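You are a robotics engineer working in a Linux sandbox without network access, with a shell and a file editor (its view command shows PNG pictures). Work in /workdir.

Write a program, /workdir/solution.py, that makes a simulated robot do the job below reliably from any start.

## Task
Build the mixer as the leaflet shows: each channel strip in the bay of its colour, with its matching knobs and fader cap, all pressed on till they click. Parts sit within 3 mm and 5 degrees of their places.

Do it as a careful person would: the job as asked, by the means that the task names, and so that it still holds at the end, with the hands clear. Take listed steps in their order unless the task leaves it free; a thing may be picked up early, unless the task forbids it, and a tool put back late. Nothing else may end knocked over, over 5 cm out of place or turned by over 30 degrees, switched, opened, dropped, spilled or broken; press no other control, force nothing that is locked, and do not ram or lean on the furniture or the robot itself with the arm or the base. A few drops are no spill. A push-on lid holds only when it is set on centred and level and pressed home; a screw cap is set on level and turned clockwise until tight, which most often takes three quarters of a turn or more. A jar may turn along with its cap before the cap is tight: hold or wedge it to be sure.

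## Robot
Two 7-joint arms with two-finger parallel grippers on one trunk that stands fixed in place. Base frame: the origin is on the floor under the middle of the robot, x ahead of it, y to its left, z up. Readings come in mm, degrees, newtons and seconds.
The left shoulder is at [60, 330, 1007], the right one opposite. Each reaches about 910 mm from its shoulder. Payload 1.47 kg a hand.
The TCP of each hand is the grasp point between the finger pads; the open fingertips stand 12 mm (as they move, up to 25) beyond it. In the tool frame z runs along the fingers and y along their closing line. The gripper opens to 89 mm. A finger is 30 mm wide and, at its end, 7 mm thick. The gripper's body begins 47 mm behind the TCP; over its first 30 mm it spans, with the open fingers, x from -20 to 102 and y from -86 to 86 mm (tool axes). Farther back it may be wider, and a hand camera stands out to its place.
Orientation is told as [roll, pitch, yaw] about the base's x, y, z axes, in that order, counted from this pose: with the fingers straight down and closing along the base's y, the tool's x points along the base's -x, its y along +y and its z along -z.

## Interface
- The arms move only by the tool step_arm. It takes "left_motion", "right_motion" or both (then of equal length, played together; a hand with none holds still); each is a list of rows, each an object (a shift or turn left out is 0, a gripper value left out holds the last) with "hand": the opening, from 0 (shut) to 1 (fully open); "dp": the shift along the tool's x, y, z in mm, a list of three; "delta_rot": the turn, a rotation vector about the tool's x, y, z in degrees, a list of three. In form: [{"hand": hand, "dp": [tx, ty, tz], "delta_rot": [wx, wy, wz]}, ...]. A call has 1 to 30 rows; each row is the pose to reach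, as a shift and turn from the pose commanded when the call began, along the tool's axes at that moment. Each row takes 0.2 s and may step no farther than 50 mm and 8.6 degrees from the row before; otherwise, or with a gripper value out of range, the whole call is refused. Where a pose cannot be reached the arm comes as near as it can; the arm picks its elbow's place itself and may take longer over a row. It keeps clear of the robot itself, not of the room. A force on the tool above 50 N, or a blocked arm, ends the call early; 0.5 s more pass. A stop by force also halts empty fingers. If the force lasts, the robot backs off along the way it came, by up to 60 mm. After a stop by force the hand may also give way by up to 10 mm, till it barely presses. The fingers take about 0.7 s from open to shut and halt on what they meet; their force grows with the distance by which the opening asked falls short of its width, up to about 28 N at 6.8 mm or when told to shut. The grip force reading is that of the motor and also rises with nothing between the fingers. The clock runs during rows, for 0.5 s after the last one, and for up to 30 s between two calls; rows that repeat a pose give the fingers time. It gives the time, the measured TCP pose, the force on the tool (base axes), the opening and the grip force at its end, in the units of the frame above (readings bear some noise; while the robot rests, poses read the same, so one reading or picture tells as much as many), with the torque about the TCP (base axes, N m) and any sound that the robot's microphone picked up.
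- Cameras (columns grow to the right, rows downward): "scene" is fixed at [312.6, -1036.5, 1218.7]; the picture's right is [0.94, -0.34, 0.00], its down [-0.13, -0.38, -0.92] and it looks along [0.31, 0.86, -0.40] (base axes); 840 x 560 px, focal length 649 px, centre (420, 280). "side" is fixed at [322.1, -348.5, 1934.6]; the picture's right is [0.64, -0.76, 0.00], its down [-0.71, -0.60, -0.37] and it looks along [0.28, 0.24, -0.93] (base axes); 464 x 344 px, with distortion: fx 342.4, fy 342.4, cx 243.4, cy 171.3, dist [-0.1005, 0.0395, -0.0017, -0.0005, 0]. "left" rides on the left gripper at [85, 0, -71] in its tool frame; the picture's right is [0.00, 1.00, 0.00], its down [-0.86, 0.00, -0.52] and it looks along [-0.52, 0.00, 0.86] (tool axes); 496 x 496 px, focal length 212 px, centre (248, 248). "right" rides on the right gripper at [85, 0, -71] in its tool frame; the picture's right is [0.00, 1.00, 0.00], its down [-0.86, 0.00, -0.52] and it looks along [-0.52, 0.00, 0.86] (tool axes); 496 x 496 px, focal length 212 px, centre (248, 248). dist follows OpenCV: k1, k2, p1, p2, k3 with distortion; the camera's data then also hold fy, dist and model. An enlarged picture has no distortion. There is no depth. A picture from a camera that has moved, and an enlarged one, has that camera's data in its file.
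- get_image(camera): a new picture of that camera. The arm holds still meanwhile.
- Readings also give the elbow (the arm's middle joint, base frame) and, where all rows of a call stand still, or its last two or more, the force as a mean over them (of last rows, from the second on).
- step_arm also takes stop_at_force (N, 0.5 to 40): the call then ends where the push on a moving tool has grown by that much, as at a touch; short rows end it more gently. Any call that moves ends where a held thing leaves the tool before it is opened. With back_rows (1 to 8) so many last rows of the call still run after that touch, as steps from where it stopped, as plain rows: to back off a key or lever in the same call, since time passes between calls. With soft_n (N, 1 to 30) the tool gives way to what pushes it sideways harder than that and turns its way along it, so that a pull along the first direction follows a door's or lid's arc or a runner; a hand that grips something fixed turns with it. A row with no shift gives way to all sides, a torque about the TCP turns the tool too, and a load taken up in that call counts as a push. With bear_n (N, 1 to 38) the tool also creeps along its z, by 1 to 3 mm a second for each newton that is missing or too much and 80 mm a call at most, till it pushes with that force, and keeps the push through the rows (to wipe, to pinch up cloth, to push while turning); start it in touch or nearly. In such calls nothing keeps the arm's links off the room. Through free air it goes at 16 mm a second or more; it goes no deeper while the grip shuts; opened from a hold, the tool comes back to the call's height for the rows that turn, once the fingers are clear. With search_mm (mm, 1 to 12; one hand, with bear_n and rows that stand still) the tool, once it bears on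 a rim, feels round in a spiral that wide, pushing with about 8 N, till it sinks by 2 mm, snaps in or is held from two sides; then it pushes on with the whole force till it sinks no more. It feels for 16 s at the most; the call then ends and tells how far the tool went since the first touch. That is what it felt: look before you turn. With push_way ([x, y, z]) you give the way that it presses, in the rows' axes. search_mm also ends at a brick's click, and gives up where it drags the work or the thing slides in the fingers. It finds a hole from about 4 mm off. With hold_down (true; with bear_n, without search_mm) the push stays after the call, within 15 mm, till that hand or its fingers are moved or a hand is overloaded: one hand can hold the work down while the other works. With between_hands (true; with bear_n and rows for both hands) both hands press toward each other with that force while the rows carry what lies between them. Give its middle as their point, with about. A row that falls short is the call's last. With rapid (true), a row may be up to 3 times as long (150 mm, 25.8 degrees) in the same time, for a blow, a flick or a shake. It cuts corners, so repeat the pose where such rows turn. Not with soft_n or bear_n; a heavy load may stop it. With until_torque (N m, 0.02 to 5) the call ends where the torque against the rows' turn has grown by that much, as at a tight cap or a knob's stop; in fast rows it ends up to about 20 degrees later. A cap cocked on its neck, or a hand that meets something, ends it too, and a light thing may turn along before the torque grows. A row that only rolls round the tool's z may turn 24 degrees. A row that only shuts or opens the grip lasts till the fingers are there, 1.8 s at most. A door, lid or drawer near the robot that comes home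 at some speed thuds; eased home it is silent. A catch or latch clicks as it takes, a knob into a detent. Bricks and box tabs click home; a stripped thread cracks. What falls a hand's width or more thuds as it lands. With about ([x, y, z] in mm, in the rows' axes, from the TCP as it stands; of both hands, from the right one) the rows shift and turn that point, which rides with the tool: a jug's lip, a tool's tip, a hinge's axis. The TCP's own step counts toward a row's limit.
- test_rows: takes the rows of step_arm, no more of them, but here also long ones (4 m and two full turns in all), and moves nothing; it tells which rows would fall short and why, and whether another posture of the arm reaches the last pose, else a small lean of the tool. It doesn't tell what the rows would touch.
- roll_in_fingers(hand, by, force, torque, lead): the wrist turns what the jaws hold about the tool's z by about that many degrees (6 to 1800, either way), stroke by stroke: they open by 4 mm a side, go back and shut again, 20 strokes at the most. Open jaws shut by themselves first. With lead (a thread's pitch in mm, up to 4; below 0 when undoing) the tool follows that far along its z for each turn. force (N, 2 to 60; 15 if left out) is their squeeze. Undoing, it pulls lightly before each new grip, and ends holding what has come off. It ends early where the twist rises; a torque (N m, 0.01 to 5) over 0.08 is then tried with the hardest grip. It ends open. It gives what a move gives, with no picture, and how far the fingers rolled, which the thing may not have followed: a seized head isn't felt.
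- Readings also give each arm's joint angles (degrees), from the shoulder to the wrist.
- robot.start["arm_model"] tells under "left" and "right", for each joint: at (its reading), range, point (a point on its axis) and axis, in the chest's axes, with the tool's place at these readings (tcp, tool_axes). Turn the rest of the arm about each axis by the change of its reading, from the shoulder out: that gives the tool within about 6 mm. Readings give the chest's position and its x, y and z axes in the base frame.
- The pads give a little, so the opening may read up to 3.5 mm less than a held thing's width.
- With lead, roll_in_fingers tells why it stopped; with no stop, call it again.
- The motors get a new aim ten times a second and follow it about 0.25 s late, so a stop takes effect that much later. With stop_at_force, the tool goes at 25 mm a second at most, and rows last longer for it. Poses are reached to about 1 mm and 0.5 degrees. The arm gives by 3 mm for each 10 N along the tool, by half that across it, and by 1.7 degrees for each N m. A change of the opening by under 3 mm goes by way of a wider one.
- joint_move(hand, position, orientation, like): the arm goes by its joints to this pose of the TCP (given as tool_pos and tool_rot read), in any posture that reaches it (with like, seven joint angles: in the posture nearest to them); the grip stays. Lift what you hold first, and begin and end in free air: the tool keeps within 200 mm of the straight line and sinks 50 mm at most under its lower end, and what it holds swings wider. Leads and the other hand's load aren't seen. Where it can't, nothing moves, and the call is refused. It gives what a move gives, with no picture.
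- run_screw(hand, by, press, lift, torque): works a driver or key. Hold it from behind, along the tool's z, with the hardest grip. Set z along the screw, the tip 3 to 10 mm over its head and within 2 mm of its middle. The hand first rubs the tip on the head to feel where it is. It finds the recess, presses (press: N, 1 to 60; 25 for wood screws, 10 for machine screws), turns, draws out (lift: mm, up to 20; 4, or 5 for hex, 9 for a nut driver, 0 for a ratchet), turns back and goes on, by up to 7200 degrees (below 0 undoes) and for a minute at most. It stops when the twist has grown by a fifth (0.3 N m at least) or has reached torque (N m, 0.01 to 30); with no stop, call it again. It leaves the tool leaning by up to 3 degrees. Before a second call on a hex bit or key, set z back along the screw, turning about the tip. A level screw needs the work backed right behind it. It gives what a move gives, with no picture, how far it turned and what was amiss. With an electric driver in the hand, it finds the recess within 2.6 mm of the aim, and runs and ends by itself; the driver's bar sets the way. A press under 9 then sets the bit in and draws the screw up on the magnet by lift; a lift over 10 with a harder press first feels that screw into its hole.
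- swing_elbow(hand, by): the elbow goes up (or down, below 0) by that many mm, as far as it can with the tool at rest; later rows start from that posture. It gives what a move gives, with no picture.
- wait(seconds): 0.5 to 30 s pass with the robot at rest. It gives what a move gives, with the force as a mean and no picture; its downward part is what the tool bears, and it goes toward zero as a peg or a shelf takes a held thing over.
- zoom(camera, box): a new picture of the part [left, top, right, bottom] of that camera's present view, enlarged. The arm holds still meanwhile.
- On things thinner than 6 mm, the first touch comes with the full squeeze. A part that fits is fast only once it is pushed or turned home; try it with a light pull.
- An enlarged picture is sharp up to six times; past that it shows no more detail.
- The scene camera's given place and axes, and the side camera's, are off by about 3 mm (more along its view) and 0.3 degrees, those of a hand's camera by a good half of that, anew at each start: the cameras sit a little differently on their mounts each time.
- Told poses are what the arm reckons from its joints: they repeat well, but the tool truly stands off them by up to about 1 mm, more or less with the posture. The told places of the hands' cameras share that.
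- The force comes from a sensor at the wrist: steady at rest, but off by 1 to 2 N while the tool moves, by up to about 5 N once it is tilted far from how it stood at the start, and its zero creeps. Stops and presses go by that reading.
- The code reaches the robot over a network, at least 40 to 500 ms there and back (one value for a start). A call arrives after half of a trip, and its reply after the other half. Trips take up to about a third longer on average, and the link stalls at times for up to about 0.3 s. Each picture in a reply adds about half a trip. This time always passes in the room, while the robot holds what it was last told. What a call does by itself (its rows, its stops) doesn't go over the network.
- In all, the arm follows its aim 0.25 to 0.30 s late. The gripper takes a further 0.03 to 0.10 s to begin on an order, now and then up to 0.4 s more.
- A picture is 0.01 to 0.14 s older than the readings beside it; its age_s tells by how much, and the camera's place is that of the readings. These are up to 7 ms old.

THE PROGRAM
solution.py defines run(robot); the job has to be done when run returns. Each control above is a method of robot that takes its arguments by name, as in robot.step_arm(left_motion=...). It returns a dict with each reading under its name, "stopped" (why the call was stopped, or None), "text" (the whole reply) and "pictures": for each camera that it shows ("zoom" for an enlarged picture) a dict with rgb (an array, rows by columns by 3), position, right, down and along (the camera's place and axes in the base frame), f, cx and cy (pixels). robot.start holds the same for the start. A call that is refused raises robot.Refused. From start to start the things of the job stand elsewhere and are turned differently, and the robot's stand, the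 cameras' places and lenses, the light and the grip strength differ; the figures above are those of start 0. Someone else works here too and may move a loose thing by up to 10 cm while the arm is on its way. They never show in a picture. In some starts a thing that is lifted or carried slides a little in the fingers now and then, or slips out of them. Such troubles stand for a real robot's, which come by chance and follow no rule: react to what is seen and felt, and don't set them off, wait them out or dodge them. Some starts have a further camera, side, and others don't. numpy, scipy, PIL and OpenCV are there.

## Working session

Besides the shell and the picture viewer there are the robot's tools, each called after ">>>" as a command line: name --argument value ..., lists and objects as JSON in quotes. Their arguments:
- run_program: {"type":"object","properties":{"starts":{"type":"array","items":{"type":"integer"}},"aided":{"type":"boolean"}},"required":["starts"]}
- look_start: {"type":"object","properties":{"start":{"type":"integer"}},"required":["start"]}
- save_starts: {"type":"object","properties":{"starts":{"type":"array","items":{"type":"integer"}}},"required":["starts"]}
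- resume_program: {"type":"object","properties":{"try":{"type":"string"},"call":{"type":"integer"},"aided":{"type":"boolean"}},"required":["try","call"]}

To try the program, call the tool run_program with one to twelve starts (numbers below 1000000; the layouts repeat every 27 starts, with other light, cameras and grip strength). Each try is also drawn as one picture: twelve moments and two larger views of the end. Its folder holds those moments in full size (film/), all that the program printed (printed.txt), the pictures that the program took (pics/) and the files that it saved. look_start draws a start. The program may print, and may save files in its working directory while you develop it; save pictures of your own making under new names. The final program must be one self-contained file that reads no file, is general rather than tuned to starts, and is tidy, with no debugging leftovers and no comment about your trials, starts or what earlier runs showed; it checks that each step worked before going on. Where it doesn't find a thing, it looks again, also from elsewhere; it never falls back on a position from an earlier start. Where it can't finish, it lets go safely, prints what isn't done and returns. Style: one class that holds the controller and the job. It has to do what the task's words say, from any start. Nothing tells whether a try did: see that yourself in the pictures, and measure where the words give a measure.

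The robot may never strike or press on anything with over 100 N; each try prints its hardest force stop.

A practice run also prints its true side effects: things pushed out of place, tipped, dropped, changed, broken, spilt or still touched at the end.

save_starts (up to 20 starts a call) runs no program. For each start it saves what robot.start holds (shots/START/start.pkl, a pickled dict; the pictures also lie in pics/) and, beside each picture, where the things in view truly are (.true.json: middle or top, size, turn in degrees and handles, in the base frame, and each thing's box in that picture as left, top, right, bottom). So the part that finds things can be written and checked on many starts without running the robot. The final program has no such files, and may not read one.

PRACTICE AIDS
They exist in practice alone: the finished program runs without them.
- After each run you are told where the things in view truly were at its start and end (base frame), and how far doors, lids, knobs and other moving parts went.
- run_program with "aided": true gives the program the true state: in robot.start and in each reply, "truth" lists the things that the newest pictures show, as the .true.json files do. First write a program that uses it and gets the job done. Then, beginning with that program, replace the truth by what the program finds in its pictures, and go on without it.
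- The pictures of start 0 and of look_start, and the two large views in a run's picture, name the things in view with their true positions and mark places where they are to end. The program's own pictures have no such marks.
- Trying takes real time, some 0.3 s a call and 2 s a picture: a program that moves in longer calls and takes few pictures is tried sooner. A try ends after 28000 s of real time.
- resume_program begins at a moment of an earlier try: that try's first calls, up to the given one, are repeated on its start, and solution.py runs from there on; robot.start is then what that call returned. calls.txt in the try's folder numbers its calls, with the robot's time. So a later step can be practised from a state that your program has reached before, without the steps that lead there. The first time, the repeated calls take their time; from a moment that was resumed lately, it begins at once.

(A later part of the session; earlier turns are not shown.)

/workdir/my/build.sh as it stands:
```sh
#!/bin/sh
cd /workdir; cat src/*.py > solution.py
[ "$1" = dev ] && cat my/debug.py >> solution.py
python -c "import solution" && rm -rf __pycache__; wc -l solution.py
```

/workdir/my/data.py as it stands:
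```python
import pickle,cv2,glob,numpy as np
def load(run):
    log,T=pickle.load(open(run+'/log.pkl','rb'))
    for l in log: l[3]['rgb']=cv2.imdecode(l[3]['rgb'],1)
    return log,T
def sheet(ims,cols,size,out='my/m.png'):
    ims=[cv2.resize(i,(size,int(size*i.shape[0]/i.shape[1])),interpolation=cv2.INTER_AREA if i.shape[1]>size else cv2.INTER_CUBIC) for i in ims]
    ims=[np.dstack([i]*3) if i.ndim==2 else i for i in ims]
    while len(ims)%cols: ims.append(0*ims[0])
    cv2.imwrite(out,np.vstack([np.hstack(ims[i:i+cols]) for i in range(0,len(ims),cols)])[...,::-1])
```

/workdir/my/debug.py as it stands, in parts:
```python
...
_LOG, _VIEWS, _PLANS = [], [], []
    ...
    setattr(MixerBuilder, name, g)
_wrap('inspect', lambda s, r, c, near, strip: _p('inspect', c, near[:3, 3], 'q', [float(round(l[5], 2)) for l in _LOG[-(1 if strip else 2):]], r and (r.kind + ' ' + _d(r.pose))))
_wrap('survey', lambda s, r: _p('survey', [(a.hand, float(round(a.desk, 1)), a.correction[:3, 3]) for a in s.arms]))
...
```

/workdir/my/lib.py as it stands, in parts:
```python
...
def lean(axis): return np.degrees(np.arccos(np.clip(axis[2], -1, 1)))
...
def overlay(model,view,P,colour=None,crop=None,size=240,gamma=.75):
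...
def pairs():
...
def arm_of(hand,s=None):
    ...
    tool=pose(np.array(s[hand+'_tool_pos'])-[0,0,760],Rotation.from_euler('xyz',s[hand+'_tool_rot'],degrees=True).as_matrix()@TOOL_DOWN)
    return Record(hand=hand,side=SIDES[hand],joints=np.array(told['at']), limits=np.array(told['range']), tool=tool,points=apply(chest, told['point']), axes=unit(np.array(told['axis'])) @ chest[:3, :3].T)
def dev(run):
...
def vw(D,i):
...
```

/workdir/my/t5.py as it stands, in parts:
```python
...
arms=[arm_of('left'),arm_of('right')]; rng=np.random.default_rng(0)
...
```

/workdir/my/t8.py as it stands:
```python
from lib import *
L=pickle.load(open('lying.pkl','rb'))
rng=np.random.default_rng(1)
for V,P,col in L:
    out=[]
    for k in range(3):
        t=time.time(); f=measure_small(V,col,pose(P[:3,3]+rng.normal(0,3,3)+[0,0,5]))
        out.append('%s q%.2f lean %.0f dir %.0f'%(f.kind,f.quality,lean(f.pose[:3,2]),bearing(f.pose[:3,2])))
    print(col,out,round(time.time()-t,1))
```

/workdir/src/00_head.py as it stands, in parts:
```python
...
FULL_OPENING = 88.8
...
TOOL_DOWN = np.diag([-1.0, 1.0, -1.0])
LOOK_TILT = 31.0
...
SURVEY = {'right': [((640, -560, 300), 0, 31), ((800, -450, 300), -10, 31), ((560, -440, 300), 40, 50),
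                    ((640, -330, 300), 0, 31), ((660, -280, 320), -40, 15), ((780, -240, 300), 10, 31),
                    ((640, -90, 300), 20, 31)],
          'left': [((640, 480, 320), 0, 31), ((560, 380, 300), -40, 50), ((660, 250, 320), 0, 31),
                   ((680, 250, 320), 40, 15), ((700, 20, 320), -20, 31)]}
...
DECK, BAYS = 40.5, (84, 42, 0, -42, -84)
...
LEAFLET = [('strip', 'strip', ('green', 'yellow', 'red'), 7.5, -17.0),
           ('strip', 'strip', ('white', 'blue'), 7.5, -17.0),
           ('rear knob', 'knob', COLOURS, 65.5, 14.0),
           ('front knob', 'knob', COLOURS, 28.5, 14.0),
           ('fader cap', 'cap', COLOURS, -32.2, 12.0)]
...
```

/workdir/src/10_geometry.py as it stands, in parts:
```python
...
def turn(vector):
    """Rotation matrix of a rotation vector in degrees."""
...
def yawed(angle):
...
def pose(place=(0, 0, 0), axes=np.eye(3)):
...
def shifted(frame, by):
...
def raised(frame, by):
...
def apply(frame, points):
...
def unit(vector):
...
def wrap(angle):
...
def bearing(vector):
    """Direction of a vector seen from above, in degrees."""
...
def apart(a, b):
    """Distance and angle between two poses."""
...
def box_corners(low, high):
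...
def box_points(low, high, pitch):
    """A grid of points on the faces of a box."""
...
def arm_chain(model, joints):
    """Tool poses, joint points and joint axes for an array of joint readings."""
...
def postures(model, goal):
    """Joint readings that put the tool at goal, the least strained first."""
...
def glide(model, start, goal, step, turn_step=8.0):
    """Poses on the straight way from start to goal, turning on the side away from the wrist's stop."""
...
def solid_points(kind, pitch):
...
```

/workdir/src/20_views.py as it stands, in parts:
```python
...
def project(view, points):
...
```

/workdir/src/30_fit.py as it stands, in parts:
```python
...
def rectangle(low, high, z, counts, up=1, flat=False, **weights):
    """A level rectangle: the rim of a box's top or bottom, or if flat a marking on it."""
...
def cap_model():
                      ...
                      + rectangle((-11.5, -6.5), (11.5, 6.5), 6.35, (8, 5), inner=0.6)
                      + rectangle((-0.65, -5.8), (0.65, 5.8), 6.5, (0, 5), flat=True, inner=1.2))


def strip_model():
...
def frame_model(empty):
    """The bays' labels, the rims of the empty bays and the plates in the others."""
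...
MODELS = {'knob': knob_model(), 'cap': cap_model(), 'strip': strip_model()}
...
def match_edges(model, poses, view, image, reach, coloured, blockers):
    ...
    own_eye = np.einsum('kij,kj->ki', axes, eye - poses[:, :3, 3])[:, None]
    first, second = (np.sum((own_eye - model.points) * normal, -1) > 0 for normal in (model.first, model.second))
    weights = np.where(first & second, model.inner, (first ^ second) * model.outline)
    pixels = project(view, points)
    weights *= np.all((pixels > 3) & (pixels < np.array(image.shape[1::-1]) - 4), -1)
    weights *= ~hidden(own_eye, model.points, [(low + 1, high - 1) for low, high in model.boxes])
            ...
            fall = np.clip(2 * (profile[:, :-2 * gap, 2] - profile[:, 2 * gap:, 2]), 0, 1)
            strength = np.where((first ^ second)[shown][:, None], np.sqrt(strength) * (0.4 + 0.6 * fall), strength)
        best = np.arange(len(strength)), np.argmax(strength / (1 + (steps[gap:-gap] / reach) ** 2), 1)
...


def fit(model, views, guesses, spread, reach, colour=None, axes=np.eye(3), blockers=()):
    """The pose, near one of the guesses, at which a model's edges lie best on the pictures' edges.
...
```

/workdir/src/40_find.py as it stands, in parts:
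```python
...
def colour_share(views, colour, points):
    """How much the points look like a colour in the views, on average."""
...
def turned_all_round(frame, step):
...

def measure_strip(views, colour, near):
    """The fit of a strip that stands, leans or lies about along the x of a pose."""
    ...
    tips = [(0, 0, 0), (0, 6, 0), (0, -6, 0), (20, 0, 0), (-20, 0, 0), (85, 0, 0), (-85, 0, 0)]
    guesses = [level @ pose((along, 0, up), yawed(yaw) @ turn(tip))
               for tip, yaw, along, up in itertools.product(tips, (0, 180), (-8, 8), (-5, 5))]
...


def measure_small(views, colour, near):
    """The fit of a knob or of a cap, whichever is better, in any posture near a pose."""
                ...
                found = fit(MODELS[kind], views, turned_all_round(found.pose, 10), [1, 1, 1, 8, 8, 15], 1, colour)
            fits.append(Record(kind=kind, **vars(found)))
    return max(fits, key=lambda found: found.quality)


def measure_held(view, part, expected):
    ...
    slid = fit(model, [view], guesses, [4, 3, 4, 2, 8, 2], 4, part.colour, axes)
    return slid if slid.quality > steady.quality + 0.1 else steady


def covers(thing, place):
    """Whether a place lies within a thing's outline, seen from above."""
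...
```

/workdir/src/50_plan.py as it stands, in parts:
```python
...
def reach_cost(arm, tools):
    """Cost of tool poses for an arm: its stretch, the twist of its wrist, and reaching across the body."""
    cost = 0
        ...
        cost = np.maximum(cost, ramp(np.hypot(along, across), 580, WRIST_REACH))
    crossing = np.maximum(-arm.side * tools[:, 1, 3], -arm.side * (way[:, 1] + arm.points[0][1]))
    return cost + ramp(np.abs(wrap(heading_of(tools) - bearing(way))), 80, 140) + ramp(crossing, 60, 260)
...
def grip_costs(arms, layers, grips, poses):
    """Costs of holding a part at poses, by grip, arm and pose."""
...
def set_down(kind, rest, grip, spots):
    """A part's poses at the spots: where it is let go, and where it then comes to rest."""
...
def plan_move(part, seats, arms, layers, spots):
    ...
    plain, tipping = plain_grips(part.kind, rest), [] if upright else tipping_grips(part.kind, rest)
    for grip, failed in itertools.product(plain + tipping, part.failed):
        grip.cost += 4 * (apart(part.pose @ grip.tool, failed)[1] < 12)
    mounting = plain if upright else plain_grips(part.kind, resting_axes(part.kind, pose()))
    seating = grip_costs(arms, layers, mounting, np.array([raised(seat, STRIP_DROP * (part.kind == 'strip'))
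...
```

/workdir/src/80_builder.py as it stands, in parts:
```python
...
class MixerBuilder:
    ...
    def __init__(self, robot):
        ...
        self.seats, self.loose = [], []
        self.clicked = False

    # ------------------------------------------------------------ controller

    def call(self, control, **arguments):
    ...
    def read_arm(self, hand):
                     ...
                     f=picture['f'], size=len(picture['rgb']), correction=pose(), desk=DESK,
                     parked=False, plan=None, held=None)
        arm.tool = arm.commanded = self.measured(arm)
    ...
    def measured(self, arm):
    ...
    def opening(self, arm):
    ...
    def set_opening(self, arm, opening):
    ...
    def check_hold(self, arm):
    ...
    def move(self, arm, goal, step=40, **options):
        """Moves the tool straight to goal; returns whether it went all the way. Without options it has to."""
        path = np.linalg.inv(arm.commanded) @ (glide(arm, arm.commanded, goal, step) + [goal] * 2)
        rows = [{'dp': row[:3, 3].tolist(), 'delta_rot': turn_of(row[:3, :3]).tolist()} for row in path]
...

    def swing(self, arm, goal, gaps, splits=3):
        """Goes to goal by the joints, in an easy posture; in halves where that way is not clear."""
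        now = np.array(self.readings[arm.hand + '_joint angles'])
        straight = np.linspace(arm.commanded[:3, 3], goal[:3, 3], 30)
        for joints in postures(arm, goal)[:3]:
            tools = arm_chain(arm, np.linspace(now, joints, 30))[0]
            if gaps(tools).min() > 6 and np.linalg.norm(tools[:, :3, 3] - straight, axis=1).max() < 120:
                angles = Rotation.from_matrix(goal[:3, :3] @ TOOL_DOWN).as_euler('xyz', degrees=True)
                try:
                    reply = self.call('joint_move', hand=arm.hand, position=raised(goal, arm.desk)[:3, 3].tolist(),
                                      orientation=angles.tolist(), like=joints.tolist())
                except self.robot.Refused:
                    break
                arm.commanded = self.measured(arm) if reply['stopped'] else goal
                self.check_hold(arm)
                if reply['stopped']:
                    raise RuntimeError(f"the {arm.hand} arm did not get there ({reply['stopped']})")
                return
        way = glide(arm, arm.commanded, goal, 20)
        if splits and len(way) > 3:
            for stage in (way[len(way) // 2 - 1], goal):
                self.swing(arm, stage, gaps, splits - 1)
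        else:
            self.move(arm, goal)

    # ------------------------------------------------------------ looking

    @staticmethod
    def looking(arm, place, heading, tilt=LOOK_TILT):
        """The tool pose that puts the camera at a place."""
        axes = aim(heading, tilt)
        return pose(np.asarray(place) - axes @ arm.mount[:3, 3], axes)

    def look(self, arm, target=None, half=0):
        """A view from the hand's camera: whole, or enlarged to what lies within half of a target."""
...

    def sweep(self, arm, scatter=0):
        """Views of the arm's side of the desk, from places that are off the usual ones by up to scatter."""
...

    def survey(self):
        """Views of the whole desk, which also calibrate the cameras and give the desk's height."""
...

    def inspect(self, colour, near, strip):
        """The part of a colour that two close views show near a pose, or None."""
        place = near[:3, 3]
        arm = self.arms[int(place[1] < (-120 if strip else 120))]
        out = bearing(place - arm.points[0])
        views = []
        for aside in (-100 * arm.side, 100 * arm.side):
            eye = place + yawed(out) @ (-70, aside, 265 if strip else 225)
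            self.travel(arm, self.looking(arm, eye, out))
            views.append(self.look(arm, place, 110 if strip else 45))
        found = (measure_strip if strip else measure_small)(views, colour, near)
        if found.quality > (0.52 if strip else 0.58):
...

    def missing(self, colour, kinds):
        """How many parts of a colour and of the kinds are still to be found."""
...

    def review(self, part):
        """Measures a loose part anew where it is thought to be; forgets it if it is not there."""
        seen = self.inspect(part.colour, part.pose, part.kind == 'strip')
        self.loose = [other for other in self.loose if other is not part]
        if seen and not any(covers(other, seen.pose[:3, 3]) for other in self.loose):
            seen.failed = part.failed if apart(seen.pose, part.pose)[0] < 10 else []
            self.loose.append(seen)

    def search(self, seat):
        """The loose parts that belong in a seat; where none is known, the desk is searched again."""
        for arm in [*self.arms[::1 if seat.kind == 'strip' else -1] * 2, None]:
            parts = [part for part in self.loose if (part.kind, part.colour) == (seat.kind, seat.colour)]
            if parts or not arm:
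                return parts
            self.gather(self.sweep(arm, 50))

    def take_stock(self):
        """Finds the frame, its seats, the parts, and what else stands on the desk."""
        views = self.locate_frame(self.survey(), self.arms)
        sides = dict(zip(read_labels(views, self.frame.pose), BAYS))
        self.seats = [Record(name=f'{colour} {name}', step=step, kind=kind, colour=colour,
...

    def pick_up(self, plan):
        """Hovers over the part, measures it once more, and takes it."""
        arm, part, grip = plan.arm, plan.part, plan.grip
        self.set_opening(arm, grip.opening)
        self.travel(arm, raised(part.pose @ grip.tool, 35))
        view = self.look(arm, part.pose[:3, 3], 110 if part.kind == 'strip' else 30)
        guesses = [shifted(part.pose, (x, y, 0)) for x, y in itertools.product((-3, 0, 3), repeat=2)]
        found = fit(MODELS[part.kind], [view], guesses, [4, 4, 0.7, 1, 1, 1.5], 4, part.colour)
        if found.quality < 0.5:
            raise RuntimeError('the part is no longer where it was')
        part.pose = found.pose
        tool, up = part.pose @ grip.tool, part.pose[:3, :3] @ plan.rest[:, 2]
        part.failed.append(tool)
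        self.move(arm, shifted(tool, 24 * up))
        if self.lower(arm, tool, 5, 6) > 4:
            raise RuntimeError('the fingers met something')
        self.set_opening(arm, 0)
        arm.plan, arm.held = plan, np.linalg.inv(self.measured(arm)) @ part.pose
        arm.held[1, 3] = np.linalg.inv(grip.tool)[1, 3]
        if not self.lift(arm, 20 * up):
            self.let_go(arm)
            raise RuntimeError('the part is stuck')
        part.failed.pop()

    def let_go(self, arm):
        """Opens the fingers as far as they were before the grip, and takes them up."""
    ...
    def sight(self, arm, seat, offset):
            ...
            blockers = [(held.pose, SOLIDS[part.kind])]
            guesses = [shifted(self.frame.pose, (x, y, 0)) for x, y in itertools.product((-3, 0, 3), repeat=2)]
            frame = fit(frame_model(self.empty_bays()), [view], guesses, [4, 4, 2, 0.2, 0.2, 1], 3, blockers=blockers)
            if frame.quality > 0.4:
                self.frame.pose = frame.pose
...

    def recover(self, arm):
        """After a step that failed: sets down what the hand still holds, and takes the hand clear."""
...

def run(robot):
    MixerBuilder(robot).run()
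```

View /workdir/my/o.png

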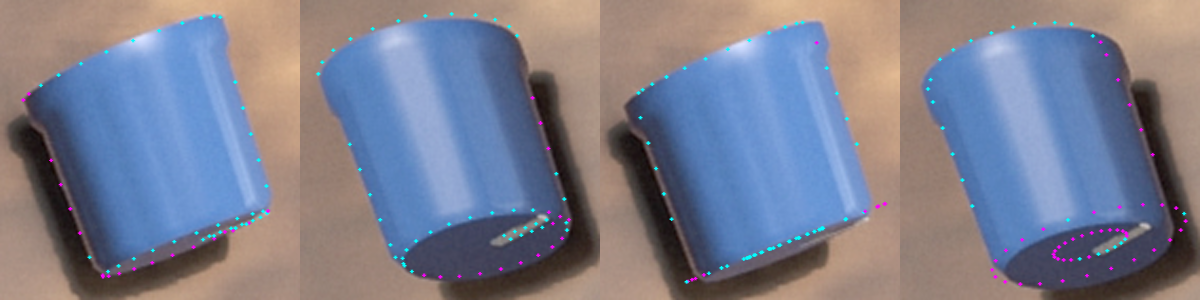

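```bash
cd /workdir && python - <<'EOF'
p='src/30_fit.py'; s=open(p).read()
old=s[s.index("    first, second = (np.sum((own_eye"):s.index("    pixels = project(view, points)\n    weights *=")]
new='''    facing = [np.sum(unit(own_eye - model.points) * normal, -1) for normal in (model.first, model.second)]
    outline = (facing[0] > 0) ^ (facing[1] > 0)
    weights = np.where(outline, model.outline, model.inner * np.clip(np.minimum(*facing) / 0.3, 0, 1))
'''
s=s.replace(old,new).replace("(first ^ second)[shown]","outline[shown]"); open(p,'w').write(s)
EOF
cat > my/reg.py <<'EOF'
from lib import *
rng=np.random.default_rng(1); R={}
for r,V,t,P,col in pairs():
    if 'strip' in t['name']: f=measure_strip(V,col,pose(P+rng.normal(0,3,3)-[0,0,8],yawed(t['yaw']+90+rng.normal(0,3))))
    else: f=measure_small(V,col,pose(P+rng.normal(0,3,3)+[0,0,5]))
    ok=f.kind in t['name']; e=np.linalg.norm((f.pose[:3,3]-P)[:2]); dy=wrap(bearing(f.pose[:3,0])-t['yaw']-90)
    if f.kind=='cap': dy=wrap(2*dy)/2
    R.setdefault(f.kind,[]).append(f.quality)
    cs=colour_share(V,col,apply(f.pose,box_points((-3,-3,-3),(3,3,3),3)+[0,0,17*(f.kind=='strip')]))
    if not ok or f.quality<0.68 or lean(f.pose[:3,2])>8 or abs(dy)>4 or cs<0.6: print(r,col,t['name'],f.kind,'q%.2f s%.0f e%.1f dy%.0f lean %.0f cs %.2f'%(f.quality,f.score,e,dy,lean(f.pose[:3,2]),cs),'low %.1f'%apply(f.pose,solid_points(f.kind,5))[:,2].min())
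for k,v in R.items(): print(k,len(v),np.percentile(v,[0,10,50,100]))
EOF
cd my; python t8.py; python reg.py
```

```text
blue ['knob q0.64 lean 90 dir -174', 'knob q0.64 lean 90 dir -174', 'knob q0.57 lean 93 dir -174'] 0.6
red ['knob q0.87 lean 89 dir -180', 'knob q0.87 lean 89 dir -180', 'knob q0.87 lean 89 dir -180'] 0.6
blue ['knob q0.76 lean 90 dir 173', 'knob q0.76 lean 91 dir 173', 'knob q0.76 lean 90 dir 173'] 0.6
blue ['knob q0.85 lean 90 dir 146', 'knob q0.85 lean 90 dir 146', 'knob q0.85 lean 90 dir 146'] 0.7
red ['knob q0.86 lean 90 dir -162', 'knob q0.87 lean 90 dir -163', 'knob q0.85 lean 90 dir -163'] 0.6
green ['knob q0.68 lean 90 dir -4', 'knob q0.68 lean 90 dir -4', 'knob q0.68 lean 90 dir -4'] 0.7
yellow ['knob q0.80 lean 90 dir 172', 'knob q0.80 lean 90 dir 172', 'knob q0.80 lean 90 dir 172'] 0.7
yellow ['knob q0.84 lean 89 dir -169', 'knob q0.84 lean 89 dir -169', 'knob q0.84 lean 89 dir -169'] 0.7
green ['knob q0.68 lean 89 dir 87', 'knob q0.68 lean 89 dir 87', 'knob q0.68 lean 90 dir 87'] 0.7
blue ['knob q0.79 lean 90 dir -95', 'knob q0.79 lean 90 dir -95', 'knob q0.79 lean 90 dir -95'] 0.7
0_start19 yellow channel strip strip q0.40 s0 e8.7 dy0 lean 94 cs 1.00 low -4.4
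0_start19 yellow fader cap cap q0.85 s23 e1.9 dy12 lean 91 cs 1.00 low -0.3
0_start19 red mixer knob knob q0.87 s25 e1.2 dy88 lean 89 cs 0.94 low -1.3
_start113 yellow channel strip strip q0.79 s37 e5.1 dy0 lean 24 cs 1.00 low -1.0
_start113 blue mixer knob knob q0.76 s18 e2.5 dy-90 lean 91 cs 1.00 low -1.3
_start113 red fader cap cap q0.90 s19 e2.3 dy-0 lean 179 cs 0.83 low -0.5
1_start22 red fader cap cap q0.86 s24 e1.2 dy-6 lean 27 cs 0.94 low -0.5
1_start28 red fader cap cap q0.86 s17 e0.9 dy-1 lean 154 cs 0.93 low -1.3
1_start35 red fader cap cap q0.86 s24 e1.2 dy-2 lean 23 cs 0.80 low 0.4
1_start35 blue mixer knob knob q0.85 s21 e2.0 dy-89 lean 90 cs 1.00 low -1.0
1_start35 red mixer knob knob q0.86 s21 e1.4 dy-91 lean 90 cs 1.00 low -1.2
1_start50 yellow fader cap cap q0.84 s18 e2.7 dy1 lean 155 cs 0.94 low -0.9
1_start50 green mixer knob knob q0.66 s12 e3.0 dy91 lean 90 cs 1.00 low -1.5
1_start65 yellow fader cap cap q0.86 s18 e2.1 dy1 lean 178 cs 0.93 low 7.4
11_start7 yellow mixer knob knob q0.80 s21 e2.0 dy89 lean 90 cs 1.00 low -1.4
11_start7 green fader cap cap q0.77 s19 e1.1 dy-0 lean 90 cs 0.99 low -0.0
1_start80 yellow channel strip strip q0.72 s35 e2.0 dy-1 lean 8 cs 1.00 low -0.2
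1_start80 yellow mixer knob knob q0.84 s21 e2.2 dy-89 lean 89 cs 1.00 low -0.8
1_start80 green mixer knob knob q0.67 s14 e3.1 dy88 lean 89 cs 1.00 low -1.0
1_start80 yellow fader cap cap q0.83 s22 e2.7 dy1 lean 27 cs 1.00 low 0.4
1_start85 blue fader cap cap q0.78 s14 e1.5 dy5 lean 155 cs 0.98 low -1.0
1_start94 blue mixer knob knob q0.79 s20 e2.1 dy-90 lean 90 cs 1.00 low -1.3
strip 26 [0.4  0.71 0.73 0.81]
cap 26 [0.75 0.77 0.85 0.94]
knob 65 [0.66 0.81 0.92 0.96]
```

```bash
cd /workdir && python - <<'EOF'
p='src/30_fit.py'; s=open(p).read()
s=s.replace("""                      + rectangle((-0.65, -5.8), (0.65, 5.8), 6.5, (0, 5), flat=True, inner=1.2))
""","""                      + rectangle((-0.65, -5.8), (0.65, 5.8), 6.5, (0, 5), flat=True, inner=1.2)
                      + rectangle((-4.5, -1.8), (4.5, 1.8), -6.5, (4, 2), up=-1, flat=True, inner=0.6))
""")
open(p,'w').write(s)
p='src/40_find.py'; s=open(p).read()
s=s.replace("""            fits.append(Record(kind=kind, **vars(found)))
    return max(fits, key=lambda found: found.quality)""","""            fits.append(Record(kind=kind, **vars(found)))
    return max(fits, key=lambda found: found.score)""")
open(p,'w').write(s)
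EOF
cat > my/t9.py <<'EOF'
from lib import *
rng=np.random.default_rng(1); ims=[]
for r,V,t,P,col in pairs():
    if '19' in r and 'strip' in t['name'] and col=='yellow':
        print(t)
        best=None
        for k in range(6):
            f=measure_strip(V,col,pose(P+rng.normal(0,3,3)-[0,0,8],yawed(t['yaw']+90+rng.normal(0,3))))
            print(f.quality,f.pose[:3,3]-P,lean(f.pose[:3,2]),bearing(f.pose[:3,2]))
            if best is None or f.quality>best.quality: best=f
        for v in V: ims.append(overlay(MODELS['strip'],v,best.pose,col,size=496))
        break
cv2.imwrite('/workdir/my/o.png',np.hstack(ims)[...,::-1])
EOF
cd my; python t9.py; python reg.py
```

```text
{'name': 'channel strip', 'centre': [705.0, 462.0, 779.0], 'size': [41.0, 160.0, 50.0], 'yaw': -86.0, 'tilt': 84, 'foot_top_z': [756.0, 803.0]}
0.40376524757366616 [ 8.48 -2.11 -1.35] 93.74108212157593 -85.6296851139841
0.4037636235688108 [ 8.5  -2.12 -1.41] 93.90543666716378 -85.62130060737725
0.4030197332961118 [ 8.51 -2.12 -1.41] 93.89661656757426 -85.62093890658456
0.40245512291878915 [ 8.43 -2.14 -1.46] 94.00531505870363 -85.6309506534641
0.4030609629339267 [ 8.5  -2.15 -1.51] 94.06569132711117 -85.62995274263181
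0.7224145689605183 [ 1.57 -8.04 -0.8 ] 84.31837329004445 94.37023834527638
0_start19 yellow channel strip strip q0.40 s0 e8.7 dy0 lean 94 cs 1.00 low -4.4
0_start19 yellow fader cap cap q0.85 s23 e1.9 dy12 lean 91 cs 1.00 low -0.3
0_start19 red mixer knob knob q0.87 s25 e1.2 dy88 lean 89 cs 0.94 low -1.3
_start113 yellow channel strip strip q0.79 s37 e5.1 dy0 lean 24 cs 1.00 low -1.0
_start113 blue mixer knob knob q0.76 s18 e2.5 dy-90 lean 91 cs 1.00 low -1.3
1_start22 red fader cap cap q0.86 s24 e1.2 dy-6 lean 27 cs 0.94 low -0.5
1_start28 red fader cap cap q0.84 s23 e1.1 dy-1 lean 25 cs 0.86 low -0.2
1_start35 red fader cap cap q0.86 s24 e1.2 dy-2 lean 23 cs 0.80 low 0.4
1_start35 blue mixer knob knob q0.85 s21 e2.0 dy-89 lean 90 cs 1.00 low -1.0
1_start35 red mixer knob knob q0.86 s21 e1.4 dy-91 lean 90 cs 1.00 low -1.2
1_start50 yellow fader cap cap q0.84 s24 e2.5 dy1 lean 26 cs 0.99 low -0.2
1_start50 green mixer knob knob q0.66 s12 e3.0 dy91 lean 90 cs 1.00 low -1.5
11_start7 yellow mixer knob knob q0.80 s21 e2.0 dy89 lean 90 cs 1.00 low -1.4
11_start7 green fader cap cap q0.77 s19 e1.1 dy-0 lean 90 cs 0.99 low -0.0
1_start80 yellow channel strip strip q0.72 s35 e2.0 dy-1 lean 8 cs 1.00 low -0.2
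1_start80 yellow mixer knob knob q0.84 s21 e2.2 dy-89 lean 89 cs 1.00 low -0.8
1_start80 green mixer knob knob q0.67 s14 e3.1 dy88 lean 89 cs 1.00 low -1.0
1_start80 yellow fader cap cap q0.83 s22 e2.7 dy1 lean 27 cs 1.00 low 0.4
1_start85 blue fader cap cap q0.76 s19 e1.7 dy4 lean 22 cs 0.94 low -0.1
1_start94 blue mixer knob knob q0.79 s20 e2.1 dy-90 lean 90 cs 1.00 low -1.3
strip 26 [0.4  0.71 0.73 0.81]
cap 26 [0.75 0.77 0.85 0.94]
knob 65 [0.66 0.81 0.92 0.96]
```

View /workdir/my/o.png

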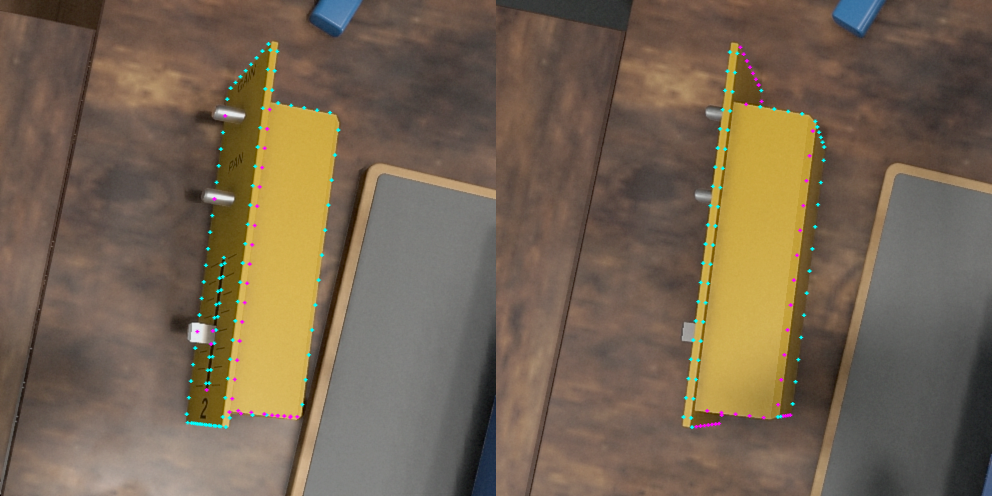

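```bash
cd /workdir && python - <<'EOF'
p='src/40_find.py'; s=open(p).read()
old=s[s.index("    guesses = [level @ pose((along, 0, up)"):s.index("def measure_small")]
new='''    shifts = list(itertools.product((-8, 8), (-8, 0, 8), (-5, 5)))
    fits = [fit(MODELS['strip'], views, [level @ pose(shift, yawed(yaw) @ turn(tip)) for shift in shifts for yaw in (0, 180)],
                [15, 15, 10, 15, 15, 15], 14, colour) for tip in tips]
    return Record(kind='strip', **vars(max(fits, key=lambda found: found.score)))


'''
s=s.replace(old,new); open(p,'w').write(s)
EOF
cd my; time python t9.py; python reg.py | grep strip
```

```text
{'name': 'channel strip', 'centre': [705.0, 462.0, 779.0], 'size': [41.0, 160.0, 50.0], 'yaw': -86.0, 'tilt': 84, 'foot_top_z': [756.0, 803.0]}
0.5573262343957018 [ 1.53 -7.73 -1.65] 84.77238122185634 94.01047114849207
0.7262291739429277 [ 1.56 -8.04 -0.79] 84.2929165553809 94.37740185466754
0.72424924126936 [ 1.55 -8.04 -0.78] 84.28563290157979 94.3803650821568
0.7244076990874813 [ 1.56 -8.03 -0.78] 84.28552565267286 94.38038880907438
0.7250972649247284 [ 1.55 -8.04 -0.78] 84.28634596632286 94.38076482222196
0.7222727282197695 [ 1.55 -8.04 -0.78] 84.28459504801798 94.37999908070924
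0_start19 yellow channel strip strip q0.56 s14 e7.9 dy-0 lean 85 cs 1.00 low -3.1
_start113 yellow channel strip strip q0.79 s37 e5.1 dy0 lean 24 cs 1.00 low -1.0
1_start80 yellow channel strip strip q0.72 s35 e2.0 dy-1 lean 8 cs 1.00 low -0.2
strip 26 [0.56 0.71 0.73 0.81]
real	0m4.540s
user	0m4.462s
sys	0m0.308s
```

```bash
cd /workdir && python - <<'EOF'
p='src/40_find.py'; s=open(p).read()
old=s[s.index("    shifts = list(itertools.product((-8, 8)"):s.index("def measure_small")]
new='''    shifts = list(itertools.product((-8, 8), (-8, 0, 8), (-5, 5)))
    fits = [fit(MODELS['strip'], views, [level @ pose(shift, yawed(yaw) @ turn(tip)) for shift in shifts],
                [15, 15, 10, 15, 15, 15], 14, colour) for tip in tips for yaw in (0, 180)]
    guesses = scattered(max(fits, key=lambda found: found.score).pose, 2)
    return Record(kind='strip', **vars(fit(MODELS['strip'], views, guesses, [4] * 6, 4, colour)))


'''
s=s.replace(old,new)
s=s.replace('''def measure_strip(''','''def scattered(frame, by):
    return [shifted(frame, (x, y, 0)) for x, y in itertools.product((-by, 0, by), repeat=2)]


def measure_strip(''')
open(p,'w').write(s)
EOF
cat > my/t10.py <<'EOF'
from lib import *
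D=dev('013'); ims=[]
for n,who,ids,col,P,q,g,kind,bl in D.fits:
    if who=='measure_held' and n in(413,394):
        v=vw(D,ids[0]); f=fit(MODELS[kind],[v],g,[3,3,3,.7,.7,2] if len(g)==9 else [4, 3, 4, 2, 8, 2],3 if len(g)==9 else 4,col,v.tool[:3,:3]); print(n,col,q,f.quality,f.score,f.pose[:3,3])
        ims.append(overlay(MODELS[kind],v,P,col,crop=18,size=300))
cv2.imwrite('/workdir/my/o.png',np.hstack(ims)[...,::-1])
EOF
cd my; python t9.py; python t10.py
```

```text
{'name': 'channel strip', 'centre': [705.0, 462.0, 779.0], 'size': [41.0, 160.0, 50.0], 'yaw': -86.0, 'tilt': 84, 'foot_top_z': [756.0, 803.0]}
0.5672423599781735 [ 1.77 -8.05 -0.76] 84.3366219223409 94.36779518668914
0.7201248963853608 [ 1.58 -8.03 -0.78] 84.28660392223227 94.37815176023591
0.7201255330235387 [ 1.58 -8.03 -0.78] 84.28677083054257 94.37815375888806
0.720173926692229 [ 1.58 -8.03 -0.78] 84.28687779056533 94.37833976735233
0.7201664435466724 [ 1.58 -8.03 -0.78] 84.28662678597614 94.37831300722293
0.7202034776146842 [ 1.58 -8.03 -0.78] 84.28622724076489 94.3781625397187
394 blue 0.6925638532673557 0.6745635667542728 11.861146083784583 [ 797.31 -138.15   83.51]
394 blue 0.6420524159797748 0.6557611755229809 11.304643958115756 [ 797.41 -138.17   85.69]
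413 white 0.6295313841709003 0.6291820325885215 11.734120068532299 [ 796.36 -179.15   81.99]
413 white 0.714174670059363 0.7159602259291369 13.649481760138716 [ 791.38 -179.12   76.54]
```

View /workdir/my/o.png

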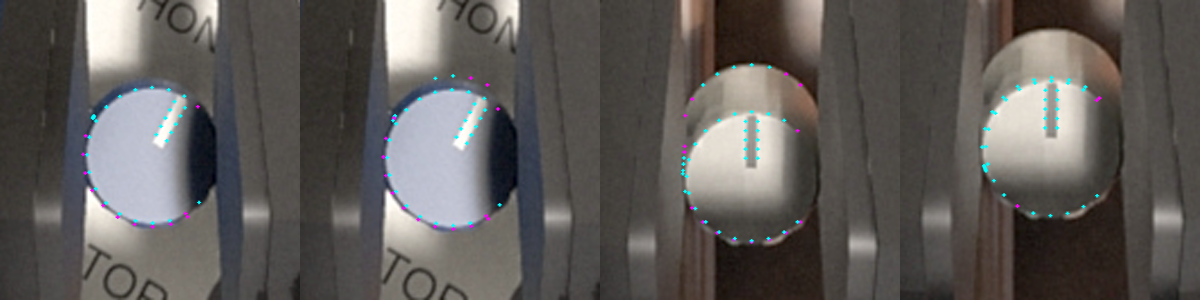

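```bash
cd /workdir && python - <<'EOF'
p='src/40_find.py'; s=open(p).read()
s=s.replace("""    guesses = scattered(max(fits, key=lambda found: found.score).pose, 2)
""","""    best = max(fits, key=lambda found: found.score)
    guesses = [scattered(turned, 2) for turned in turned_all_round(best.pose, 180)]
""")
s=s.replace("return slid if slid.quality > steady.quality + 0.1 else steady","return slid if slid.quality > steady.quality + 0.1 and slid.score > steady.score + 4 else steady")
open(p,'w').write(s)

p='src/50_plan.py'; s=open(p).read()
s=s.replace("""    for grip, failed in itertools.product(plain + tipping, part.failed):
        grip.cost += 4 * (apart(part.pose @ grip.tool, failed)[1] < 12)
""","")
s=s.replace('''    """Cost of tool poses for an arm: its stretch, the twist of its wrist, and reaching across the body."""''',
'''    """Cost of tool poses for an arm: its stretch, a twisted wrist, reaching across the body, and past failures."""''')
s=s.replace("""    crossing = np.maximum(""","""    for failed in arm.failed:
        near = np.linalg.norm(tools[:, :3, 3] - failed[:3, 3], axis=1) < 25
        cost = cost + 4 * (near & (np.sum(tools[:, :3, :3] * failed[:3, :3], (1, 2)) > 2.95))
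    crossing = np.maximum(""")
open(p,'w').write(s)

p='src/80_builder.py'; s=open(p).read()
def sub(a,b,new):
    global s
    i=s.index(a); j=s.index(b,i); s=s[:i]+new+s[j:]
s=s.replace("parked=False, plan=None, held=None)","parked=False, plan=None, held=None, failed=[])")
s=s.replace("        self.clicked = False\n\n    # ---","        self.clicked = False\n        self.troubles = (RuntimeError, robot.Refused)\n\n    # ---")
sub("    def swing(","    # ------------------------------------------------------------ looking",'''    def swing(self, arm, goal, gaps, splits=3):
        """Goes to goal by the joints, in an easy posture; in halves where that way is not clear."""
        now = np.array(self.readings[arm.hand + '_joint angles'])
        straight = np.linspace(arm.commanded[:3, 3], goal[:3, 3], 30)
        for joints in postures(arm, goal)[:3]:
            tools = arm_chain(arm, np.linspace(now, joints, 30))[0]
            if gaps(tools).min() > 6 and np.linalg.norm(tools[:, :3, 3] - straight, axis=1).max() < 120:
                count = 1 if arm.held is None else int(np.abs(joints - now).max() // 50) + 1
                stages = np.linspace(now, joints, count + 1)[1:]
                if all(map(functools.partial(self.pose_arm, arm), [*arm_chain(arm, stages)[0][:-1], goal], stages)):
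                    return
                break
        way = glide(arm, arm.commanded, goal, 20)
        if splits and len(way) > 3:
            for stage in (way[len(way) // 2 - 1], goal):
                self.swing(arm, stage, gaps, splits - 1)
        else:
            self.move(arm, goal)

    def pose_arm(self, arm, goal, joints):
        """One move by the joints; returns whether the robot accepted it."""
        angles = Rotation.from_matrix(goal[:3, :3] @ TOOL_DOWN).as_euler('xyz', degrees=True)
        try:
            stopped = self.call('joint_move', hand=arm.hand, position=raised(goal, arm.desk)[:3, 3].tolist(),
                                orientation=angles.tolist(), like=joints.tolist())['stopped']
        except self.robot.Refused:
            return False
        arm.commanded = self.measured(arm) if stopped else goal
        self.check_hold(arm)
        if stopped:
            raise RuntimeError(f'the {arm.hand} arm did not get there ({stopped})')
        return True

''')
sub("    def sweep(","    def survey(",'''    def look_from(self, arm, place, heading, tilt=LOOK_TILT, target=None, half=0):
        """Takes the camera to a place, at a tilt that the arm can reach there, and looks."""
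        tools = [self.looking(arm, place, heading, tilt + more) for more in (0, -15, 15, -30, 28)]
        self.travel(arm, next((tool for tool in tools if len(postures(arm, tool))), tools[0]))
        return self.look(arm, target, half)

    def look_around(self, place, offsets, half=0):
        """Views of a place by the nearer arm, from offsets along and across its way there and up."""
        arm = self.arms[int(place[1] < self.arms[0].parked * 240 - 120)]
        out = bearing(place - arm.points[0])
        return [self.look_from(arm, place + yawed(out) @ offset * [1, 1, 1], out, LOOK_TILT, place if half else None, half)
                for offset in offsets]

    def sweep(self, arm, scatter=0):
        """Views of the arm's side of the desk, from places that are off the usual ones by up to scatter."""
        return [self.look_from(arm, place + self.random.uniform(-scatter, scatter, 3) * [1, 1, 0], heading, tilt)
                for place, heading, tilt in SURVEY[arm.hand]]

''')
s=s.replace("yawed(out) @ offset * [1, 1, 1]","yawed(out) @ offset")
sub("    def inspect(","    def missing(",'''    def inspect(self, colour, near, strip):
        """The part of a colour that two close views show near a pose, or None."""
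        height, half, measure = (265, 110, measure_strip) if strip else (225, 45, measure_small)
        views = self.look_around(near[:3, 3], [(-70, -100, height), (-70, 100, height)], half)
        found = measure(views, colour, near)
        inside = apply(found.pose, box_corners((-3, -3, -3), (3, 3, 3)))
        if found.quality > 0.52 and found.score > 6 and colour_share(views, colour, inside) > 0.3:
            return Record(kind=found.kind, colour=colour, pose=found.pose, sure=True)
        return None

''')
sub("    def review(","    def take_stock(",'''    def review(self, part):
        """Measures a part anew where it is thought to be; if it is not there, looks for it round about."""
        seen = self.inspect(part.colour, part.pose, part.kind == 'strip')
        self.loose = [other for other in self.loose if other is not part]
        if seen and not any(covers(other, seen.pose[:3, 3]) for other in self.loose):
            self.loose.append(seen)
        if self.missing(part.colour, [part.kind]) > 0:
            self.gather(self.look_around(part.pose[:3, 3], [(-40, -130, 290), (-70, 0, 290), (-40, 130, 290)]))

    def search(self, seat):
        """The loose parts that belong in a seat; where none is known, the desk is searched again."""
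        for part in [part for part in self.loose if not part.sure]:
            self.review(part)
        for arm in [*self.arms[::1 if seat.kind == 'strip' else -1] * 2, None]:
            parts = [part for part in self.loose if (part.kind, part.colour) == (seat.kind, seat.colour)]
            if parts or not arm:
                return parts
            self.gather(self.sweep(arm, 50))

''')
sub("    def pick_up(","    def let_go(",'''    def pick_up(self, plan):
        """Hovers over the part, measures it once more, and takes it."""
        arm, part, grip = plan.arm, plan.part, plan.grip
        part.sure = False
        self.set_opening(arm, grip.opening)
        self.travel(arm, raised(part.pose @ grip.tool, 35))
        view = self.look(arm, part.pose[:3, 3], 110 if part.kind == 'strip' else 30)
        found = fit(MODELS[part.kind], [view], scattered(part.pose, 3), [4, 4, 0.7, 1, 1, 1.5], 4, part.colour)
        if found.quality < 0.45:
            raise RuntimeError('the part is no longer where it was')
        part.pose = found.pose
        tool, up = part.pose @ grip.tool, part.pose[:3, :3] @ plan.rest[:, 2]
        self.move(arm, shifted(tool, 24 * up))
        if self.lower(arm, tool, 5, 6) > 4:
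            raise RuntimeError('the fingers met something')
        self.set_opening(arm, 0)
        arm.plan, arm.held = plan, np.linalg.inv(self.measured(arm)) @ part.pose
        arm.held[1, 3] = np.linalg.inv(grip.tool)[1, 3]
        if not self.lift(arm, 20 * up):
            self.let_go(arm)
            raise RuntimeError('the part is stuck')

''')
s=s.replace("""            guesses = [shifted(self.frame.pose, (x, y, 0)) for x, y in itertools.product((-3, 0, 3), repeat=2)]
            frame = fit(frame_model(self.empty_bays()), [view], guesses, [4, 4, 2, 0.2, 0.2, 1], 3, blockers=blockers)
""","""            frame = fit(frame_model(self.empty_bays()), [view], scattered(self.frame.pose, 3),
                        [4, 4, 2, 0.2, 0.2, 1], 3, blockers=blockers)
""")
sub("    def recover(","def run(robot)",'''    def set_aside(self, arm):
        """Puts the held part down at a free spot nearby."""
        part, grip = arm.plan.part, arm.plan.grip
        grip.width = self.opening(arm) + 1
        grip.opening = min(round(grip.width) + 12, FULL_OPENING)
        spots = self.spots(part)
        if not len(spots):
            raise RuntimeError('there is no free spot')
        costs = grip_costs([arm], self.layers(part), [grip], set_down(part.kind, arm.plan.rest, grip, spots)[0])[0, 0]
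        costs += np.linalg.norm(spots[:, :3, 3] - arm.commanded[:3, 3], axis=1) / 100
        self.put_down(arm, spots[costs.argmin()])

    def release(self, arm):
        """Lets go of the part where the hand is: lowers it until it rests, unless it has slipped out."""
        part = arm.plan.part
        part.pose = self.measured(arm) @ arm.held
        if self.opening(arm) > 4:
            self.lower(arm, raised(self.measured(arm), -part.pose[2, 3]), 4)
            part.pose = self.measured(arm) @ arm.held
        else:
            part.pose[2, 3] = 15 + (DECK - 3) * covers(self.frame, part.pose[:3, 3])
        self.let_go(arm)

    def recover(self, arm):
        """After a step that failed: frees the hand of what it still holds, and takes it clear."""
        for attempt in range(5):
            try:
                if arm.held is None:
                    return self.rise(arm, 25)
                return (self.set_aside if attempt < 3 and self.opening(arm) > 4 else self.release)(arm)
            except self.troubles as trouble:
                print(f'While getting the {arm.hand} hand clear: {trouble}')

    def advance(self, seat, plan):
        """Carries out a plan; a tool pose at which that fails is avoided from then on."""
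        risky = plan.part.pose @ plan.grip.tool
        try:
            self.pick_up(plan)
            risky = plan.goal @ plan.grip.tool
            if plan.into_seat:
                self.mount(plan.arm, seat)
            else:
                self.put_down(plan.arm, plan.goal)
        except self.troubles:
            plan.arm.failed.append(risky)
            raise

    def install(self, seat):
        """Takes a part to a seat, by way of other grips where need be."""
        for _ in range(8):
            try:
                plan = None if seat.done else self.choose(seat)
                if plan is None:
                    return
                self.advance(seat, plan)
            except self.troubles as trouble:
                print(f'{seat.name}: {trouble}')
                for arm in self.arms:
                    if not arm.parked:
                        self.recover(arm)

    # ------------------------------------------------------------ the job

    def build(self):
        """Goes through the leaflet's steps; within a step, what did not work gets a second turn."""
        self.take_stock()
        for step in range(len(LEAFLET)):
            for seat in [seat for seat in self.seats if seat.step == step] * 2:
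                if seat.kind == 'strip' or not self.empty_bays()[BAYS.index(seat.offset[1, 3])]:
                    self.install(seat)

    def run(self):
        try:
            self.build()
        except self.troubles as trouble:
            print(f'Giving up: {trouble}')
        for arm in self.arms:
            try:
                self.park(arm)
            except self.troubles:
                self.recover(arm)
        left = [seat.name for seat in self.seats if not seat.done] if self.seats else ['the whole mixer']
        print(f"Not done: {', '.join(left)}." if left else 'The mixer is built.')


''')
open(p,'w').write(s)
EOF
grep -n "failed" src/*.py my/*.py | cut -c1-140; cd my; python t9.py
```

```text
src/50_plan.py:63:    for failed in arm.failed:
src/50_plan.py:64:        near = np.linalg.norm(tools[:, :3, 3] - failed[:3, 3], axis=1) < 25
src/50_plan.py:65:        cost = cost + 4 * (near & (np.sum(tools[:, :3, :3] * failed[:3, :3], (1, 2)) > 2.95))
src/80_builder.py:37:                     parked=False, plan=None, held=None, failed=[])
src/80_builder.py:441:        """After a step that failed: frees the hand of what it still holds, and takes it clear."""
src/80_builder.py:461:            plan.arm.failed.append(risky)
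my/t5.py:15:        o=f'{p.kind} {p.pose[:3,3].round()} yaw {bearing(p.pose[:3,0]):.0f} bay {side}:'; q=Record(failed=[],**vars(p))
{'name': 'channel strip', 'centre': [705.0, 462.0, 779.0], 'size': [41.0, 160.0, 50.0], 'yaw': -86.0, 'tilt': 84, 'foot_top_z': [756.0, 803.0]}
0.7199674800585277 [ 1.58 -8.04 -0.78] 84.28939621198133 94.37747609348176
0.7201248963853599 [ 1.58 -8.03 -0.78] 84.28660392223227 94.37815176023591
0.7201255330235387 [ 1.58 -8.03 -0.78] 84.28677083054257 94.37815375888806
0.720173926692229 [ 1.58 -8.03 -0.78] 84.28687779056533 94.37833976735233
0.7201664435466724 [ 1.58 -8.03 -0.78] 84.28662678597614 94.37831300722293
0.7202034776146842 [ 1.58 -8.03 -0.78] 84.28622724076489 94.3781625397187
```

```bash
cd /workdir && python - <<'EOF'
p='src/80_builder.py'; s=open(p).read()
s=s.replace("""        path = np.linalg.inv(arm.commanded) @ (glide""","""        step = max(step, apart(arm.commanded, goal)[0] / 27)
        path = np.linalg.inv(arm.commanded) @ (glide""")
s=s.replace("""        seen = self.inspect(part.colour, part.pose, part.kind == 'strip')
""","""        part.sure = True
        seen = self.inspect(part.colour, part.pose, part.kind == 'strip')
""")
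s=s.replace('''        """Views of a place by the nearer arm, from offsets along and across its way there and up."""
        arm = self.arms[int(place[1] < self.arms[0].parked * 240 - 120)]
''','''        """Views of a place from offsets: along the arm's way there, across it, and up."""
        arm = max(self.arms, key=lambda arm: arm.side * place[1] - 240 * arm.parked)
''')
open(p,'w').write(s)
p='my/debug.py'; s=open(p).read()
s=s.replace("""[float(round(l[5], 2)) for l in _LOG[-(1 if strip else 2):]]""","""'%.2f' % (_LOG[-1][5] if strip else max(l[5] for l in _LOG[-8:] if l[1] == 'measure_small'))""")
open(p,'w').write(s)
EOF
sed -i 's/failed=\[\],\*\*vars(p)/**vars(p)/' my/t5.py; sed -i "s/return Record(hand=hand,side/return Record(failed=[],hand=hand,side/" my/lib.py
cat > my/rep.sh <<'EOF'
#!/bin/sh
# usage: rep.sh 018  -> condensed report of troubles
for d in /workdir/runs/$1_*; do echo "== $(basename $d) $(grep -c PLAN $d/printed.txt) plans; $(grep END $d/printed.txt)"; grep -nE '^[A-Za-z]|Error|REFUSED|^  File|PLAN .* None' $d/printed.txt | grep -v "mixer is built" | cut -c1-${3:-150} | head -${2:-8}; done
EOF
chmod +x my/rep.sh; my/build.sh dev
```

```text
1452 solution.py
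```

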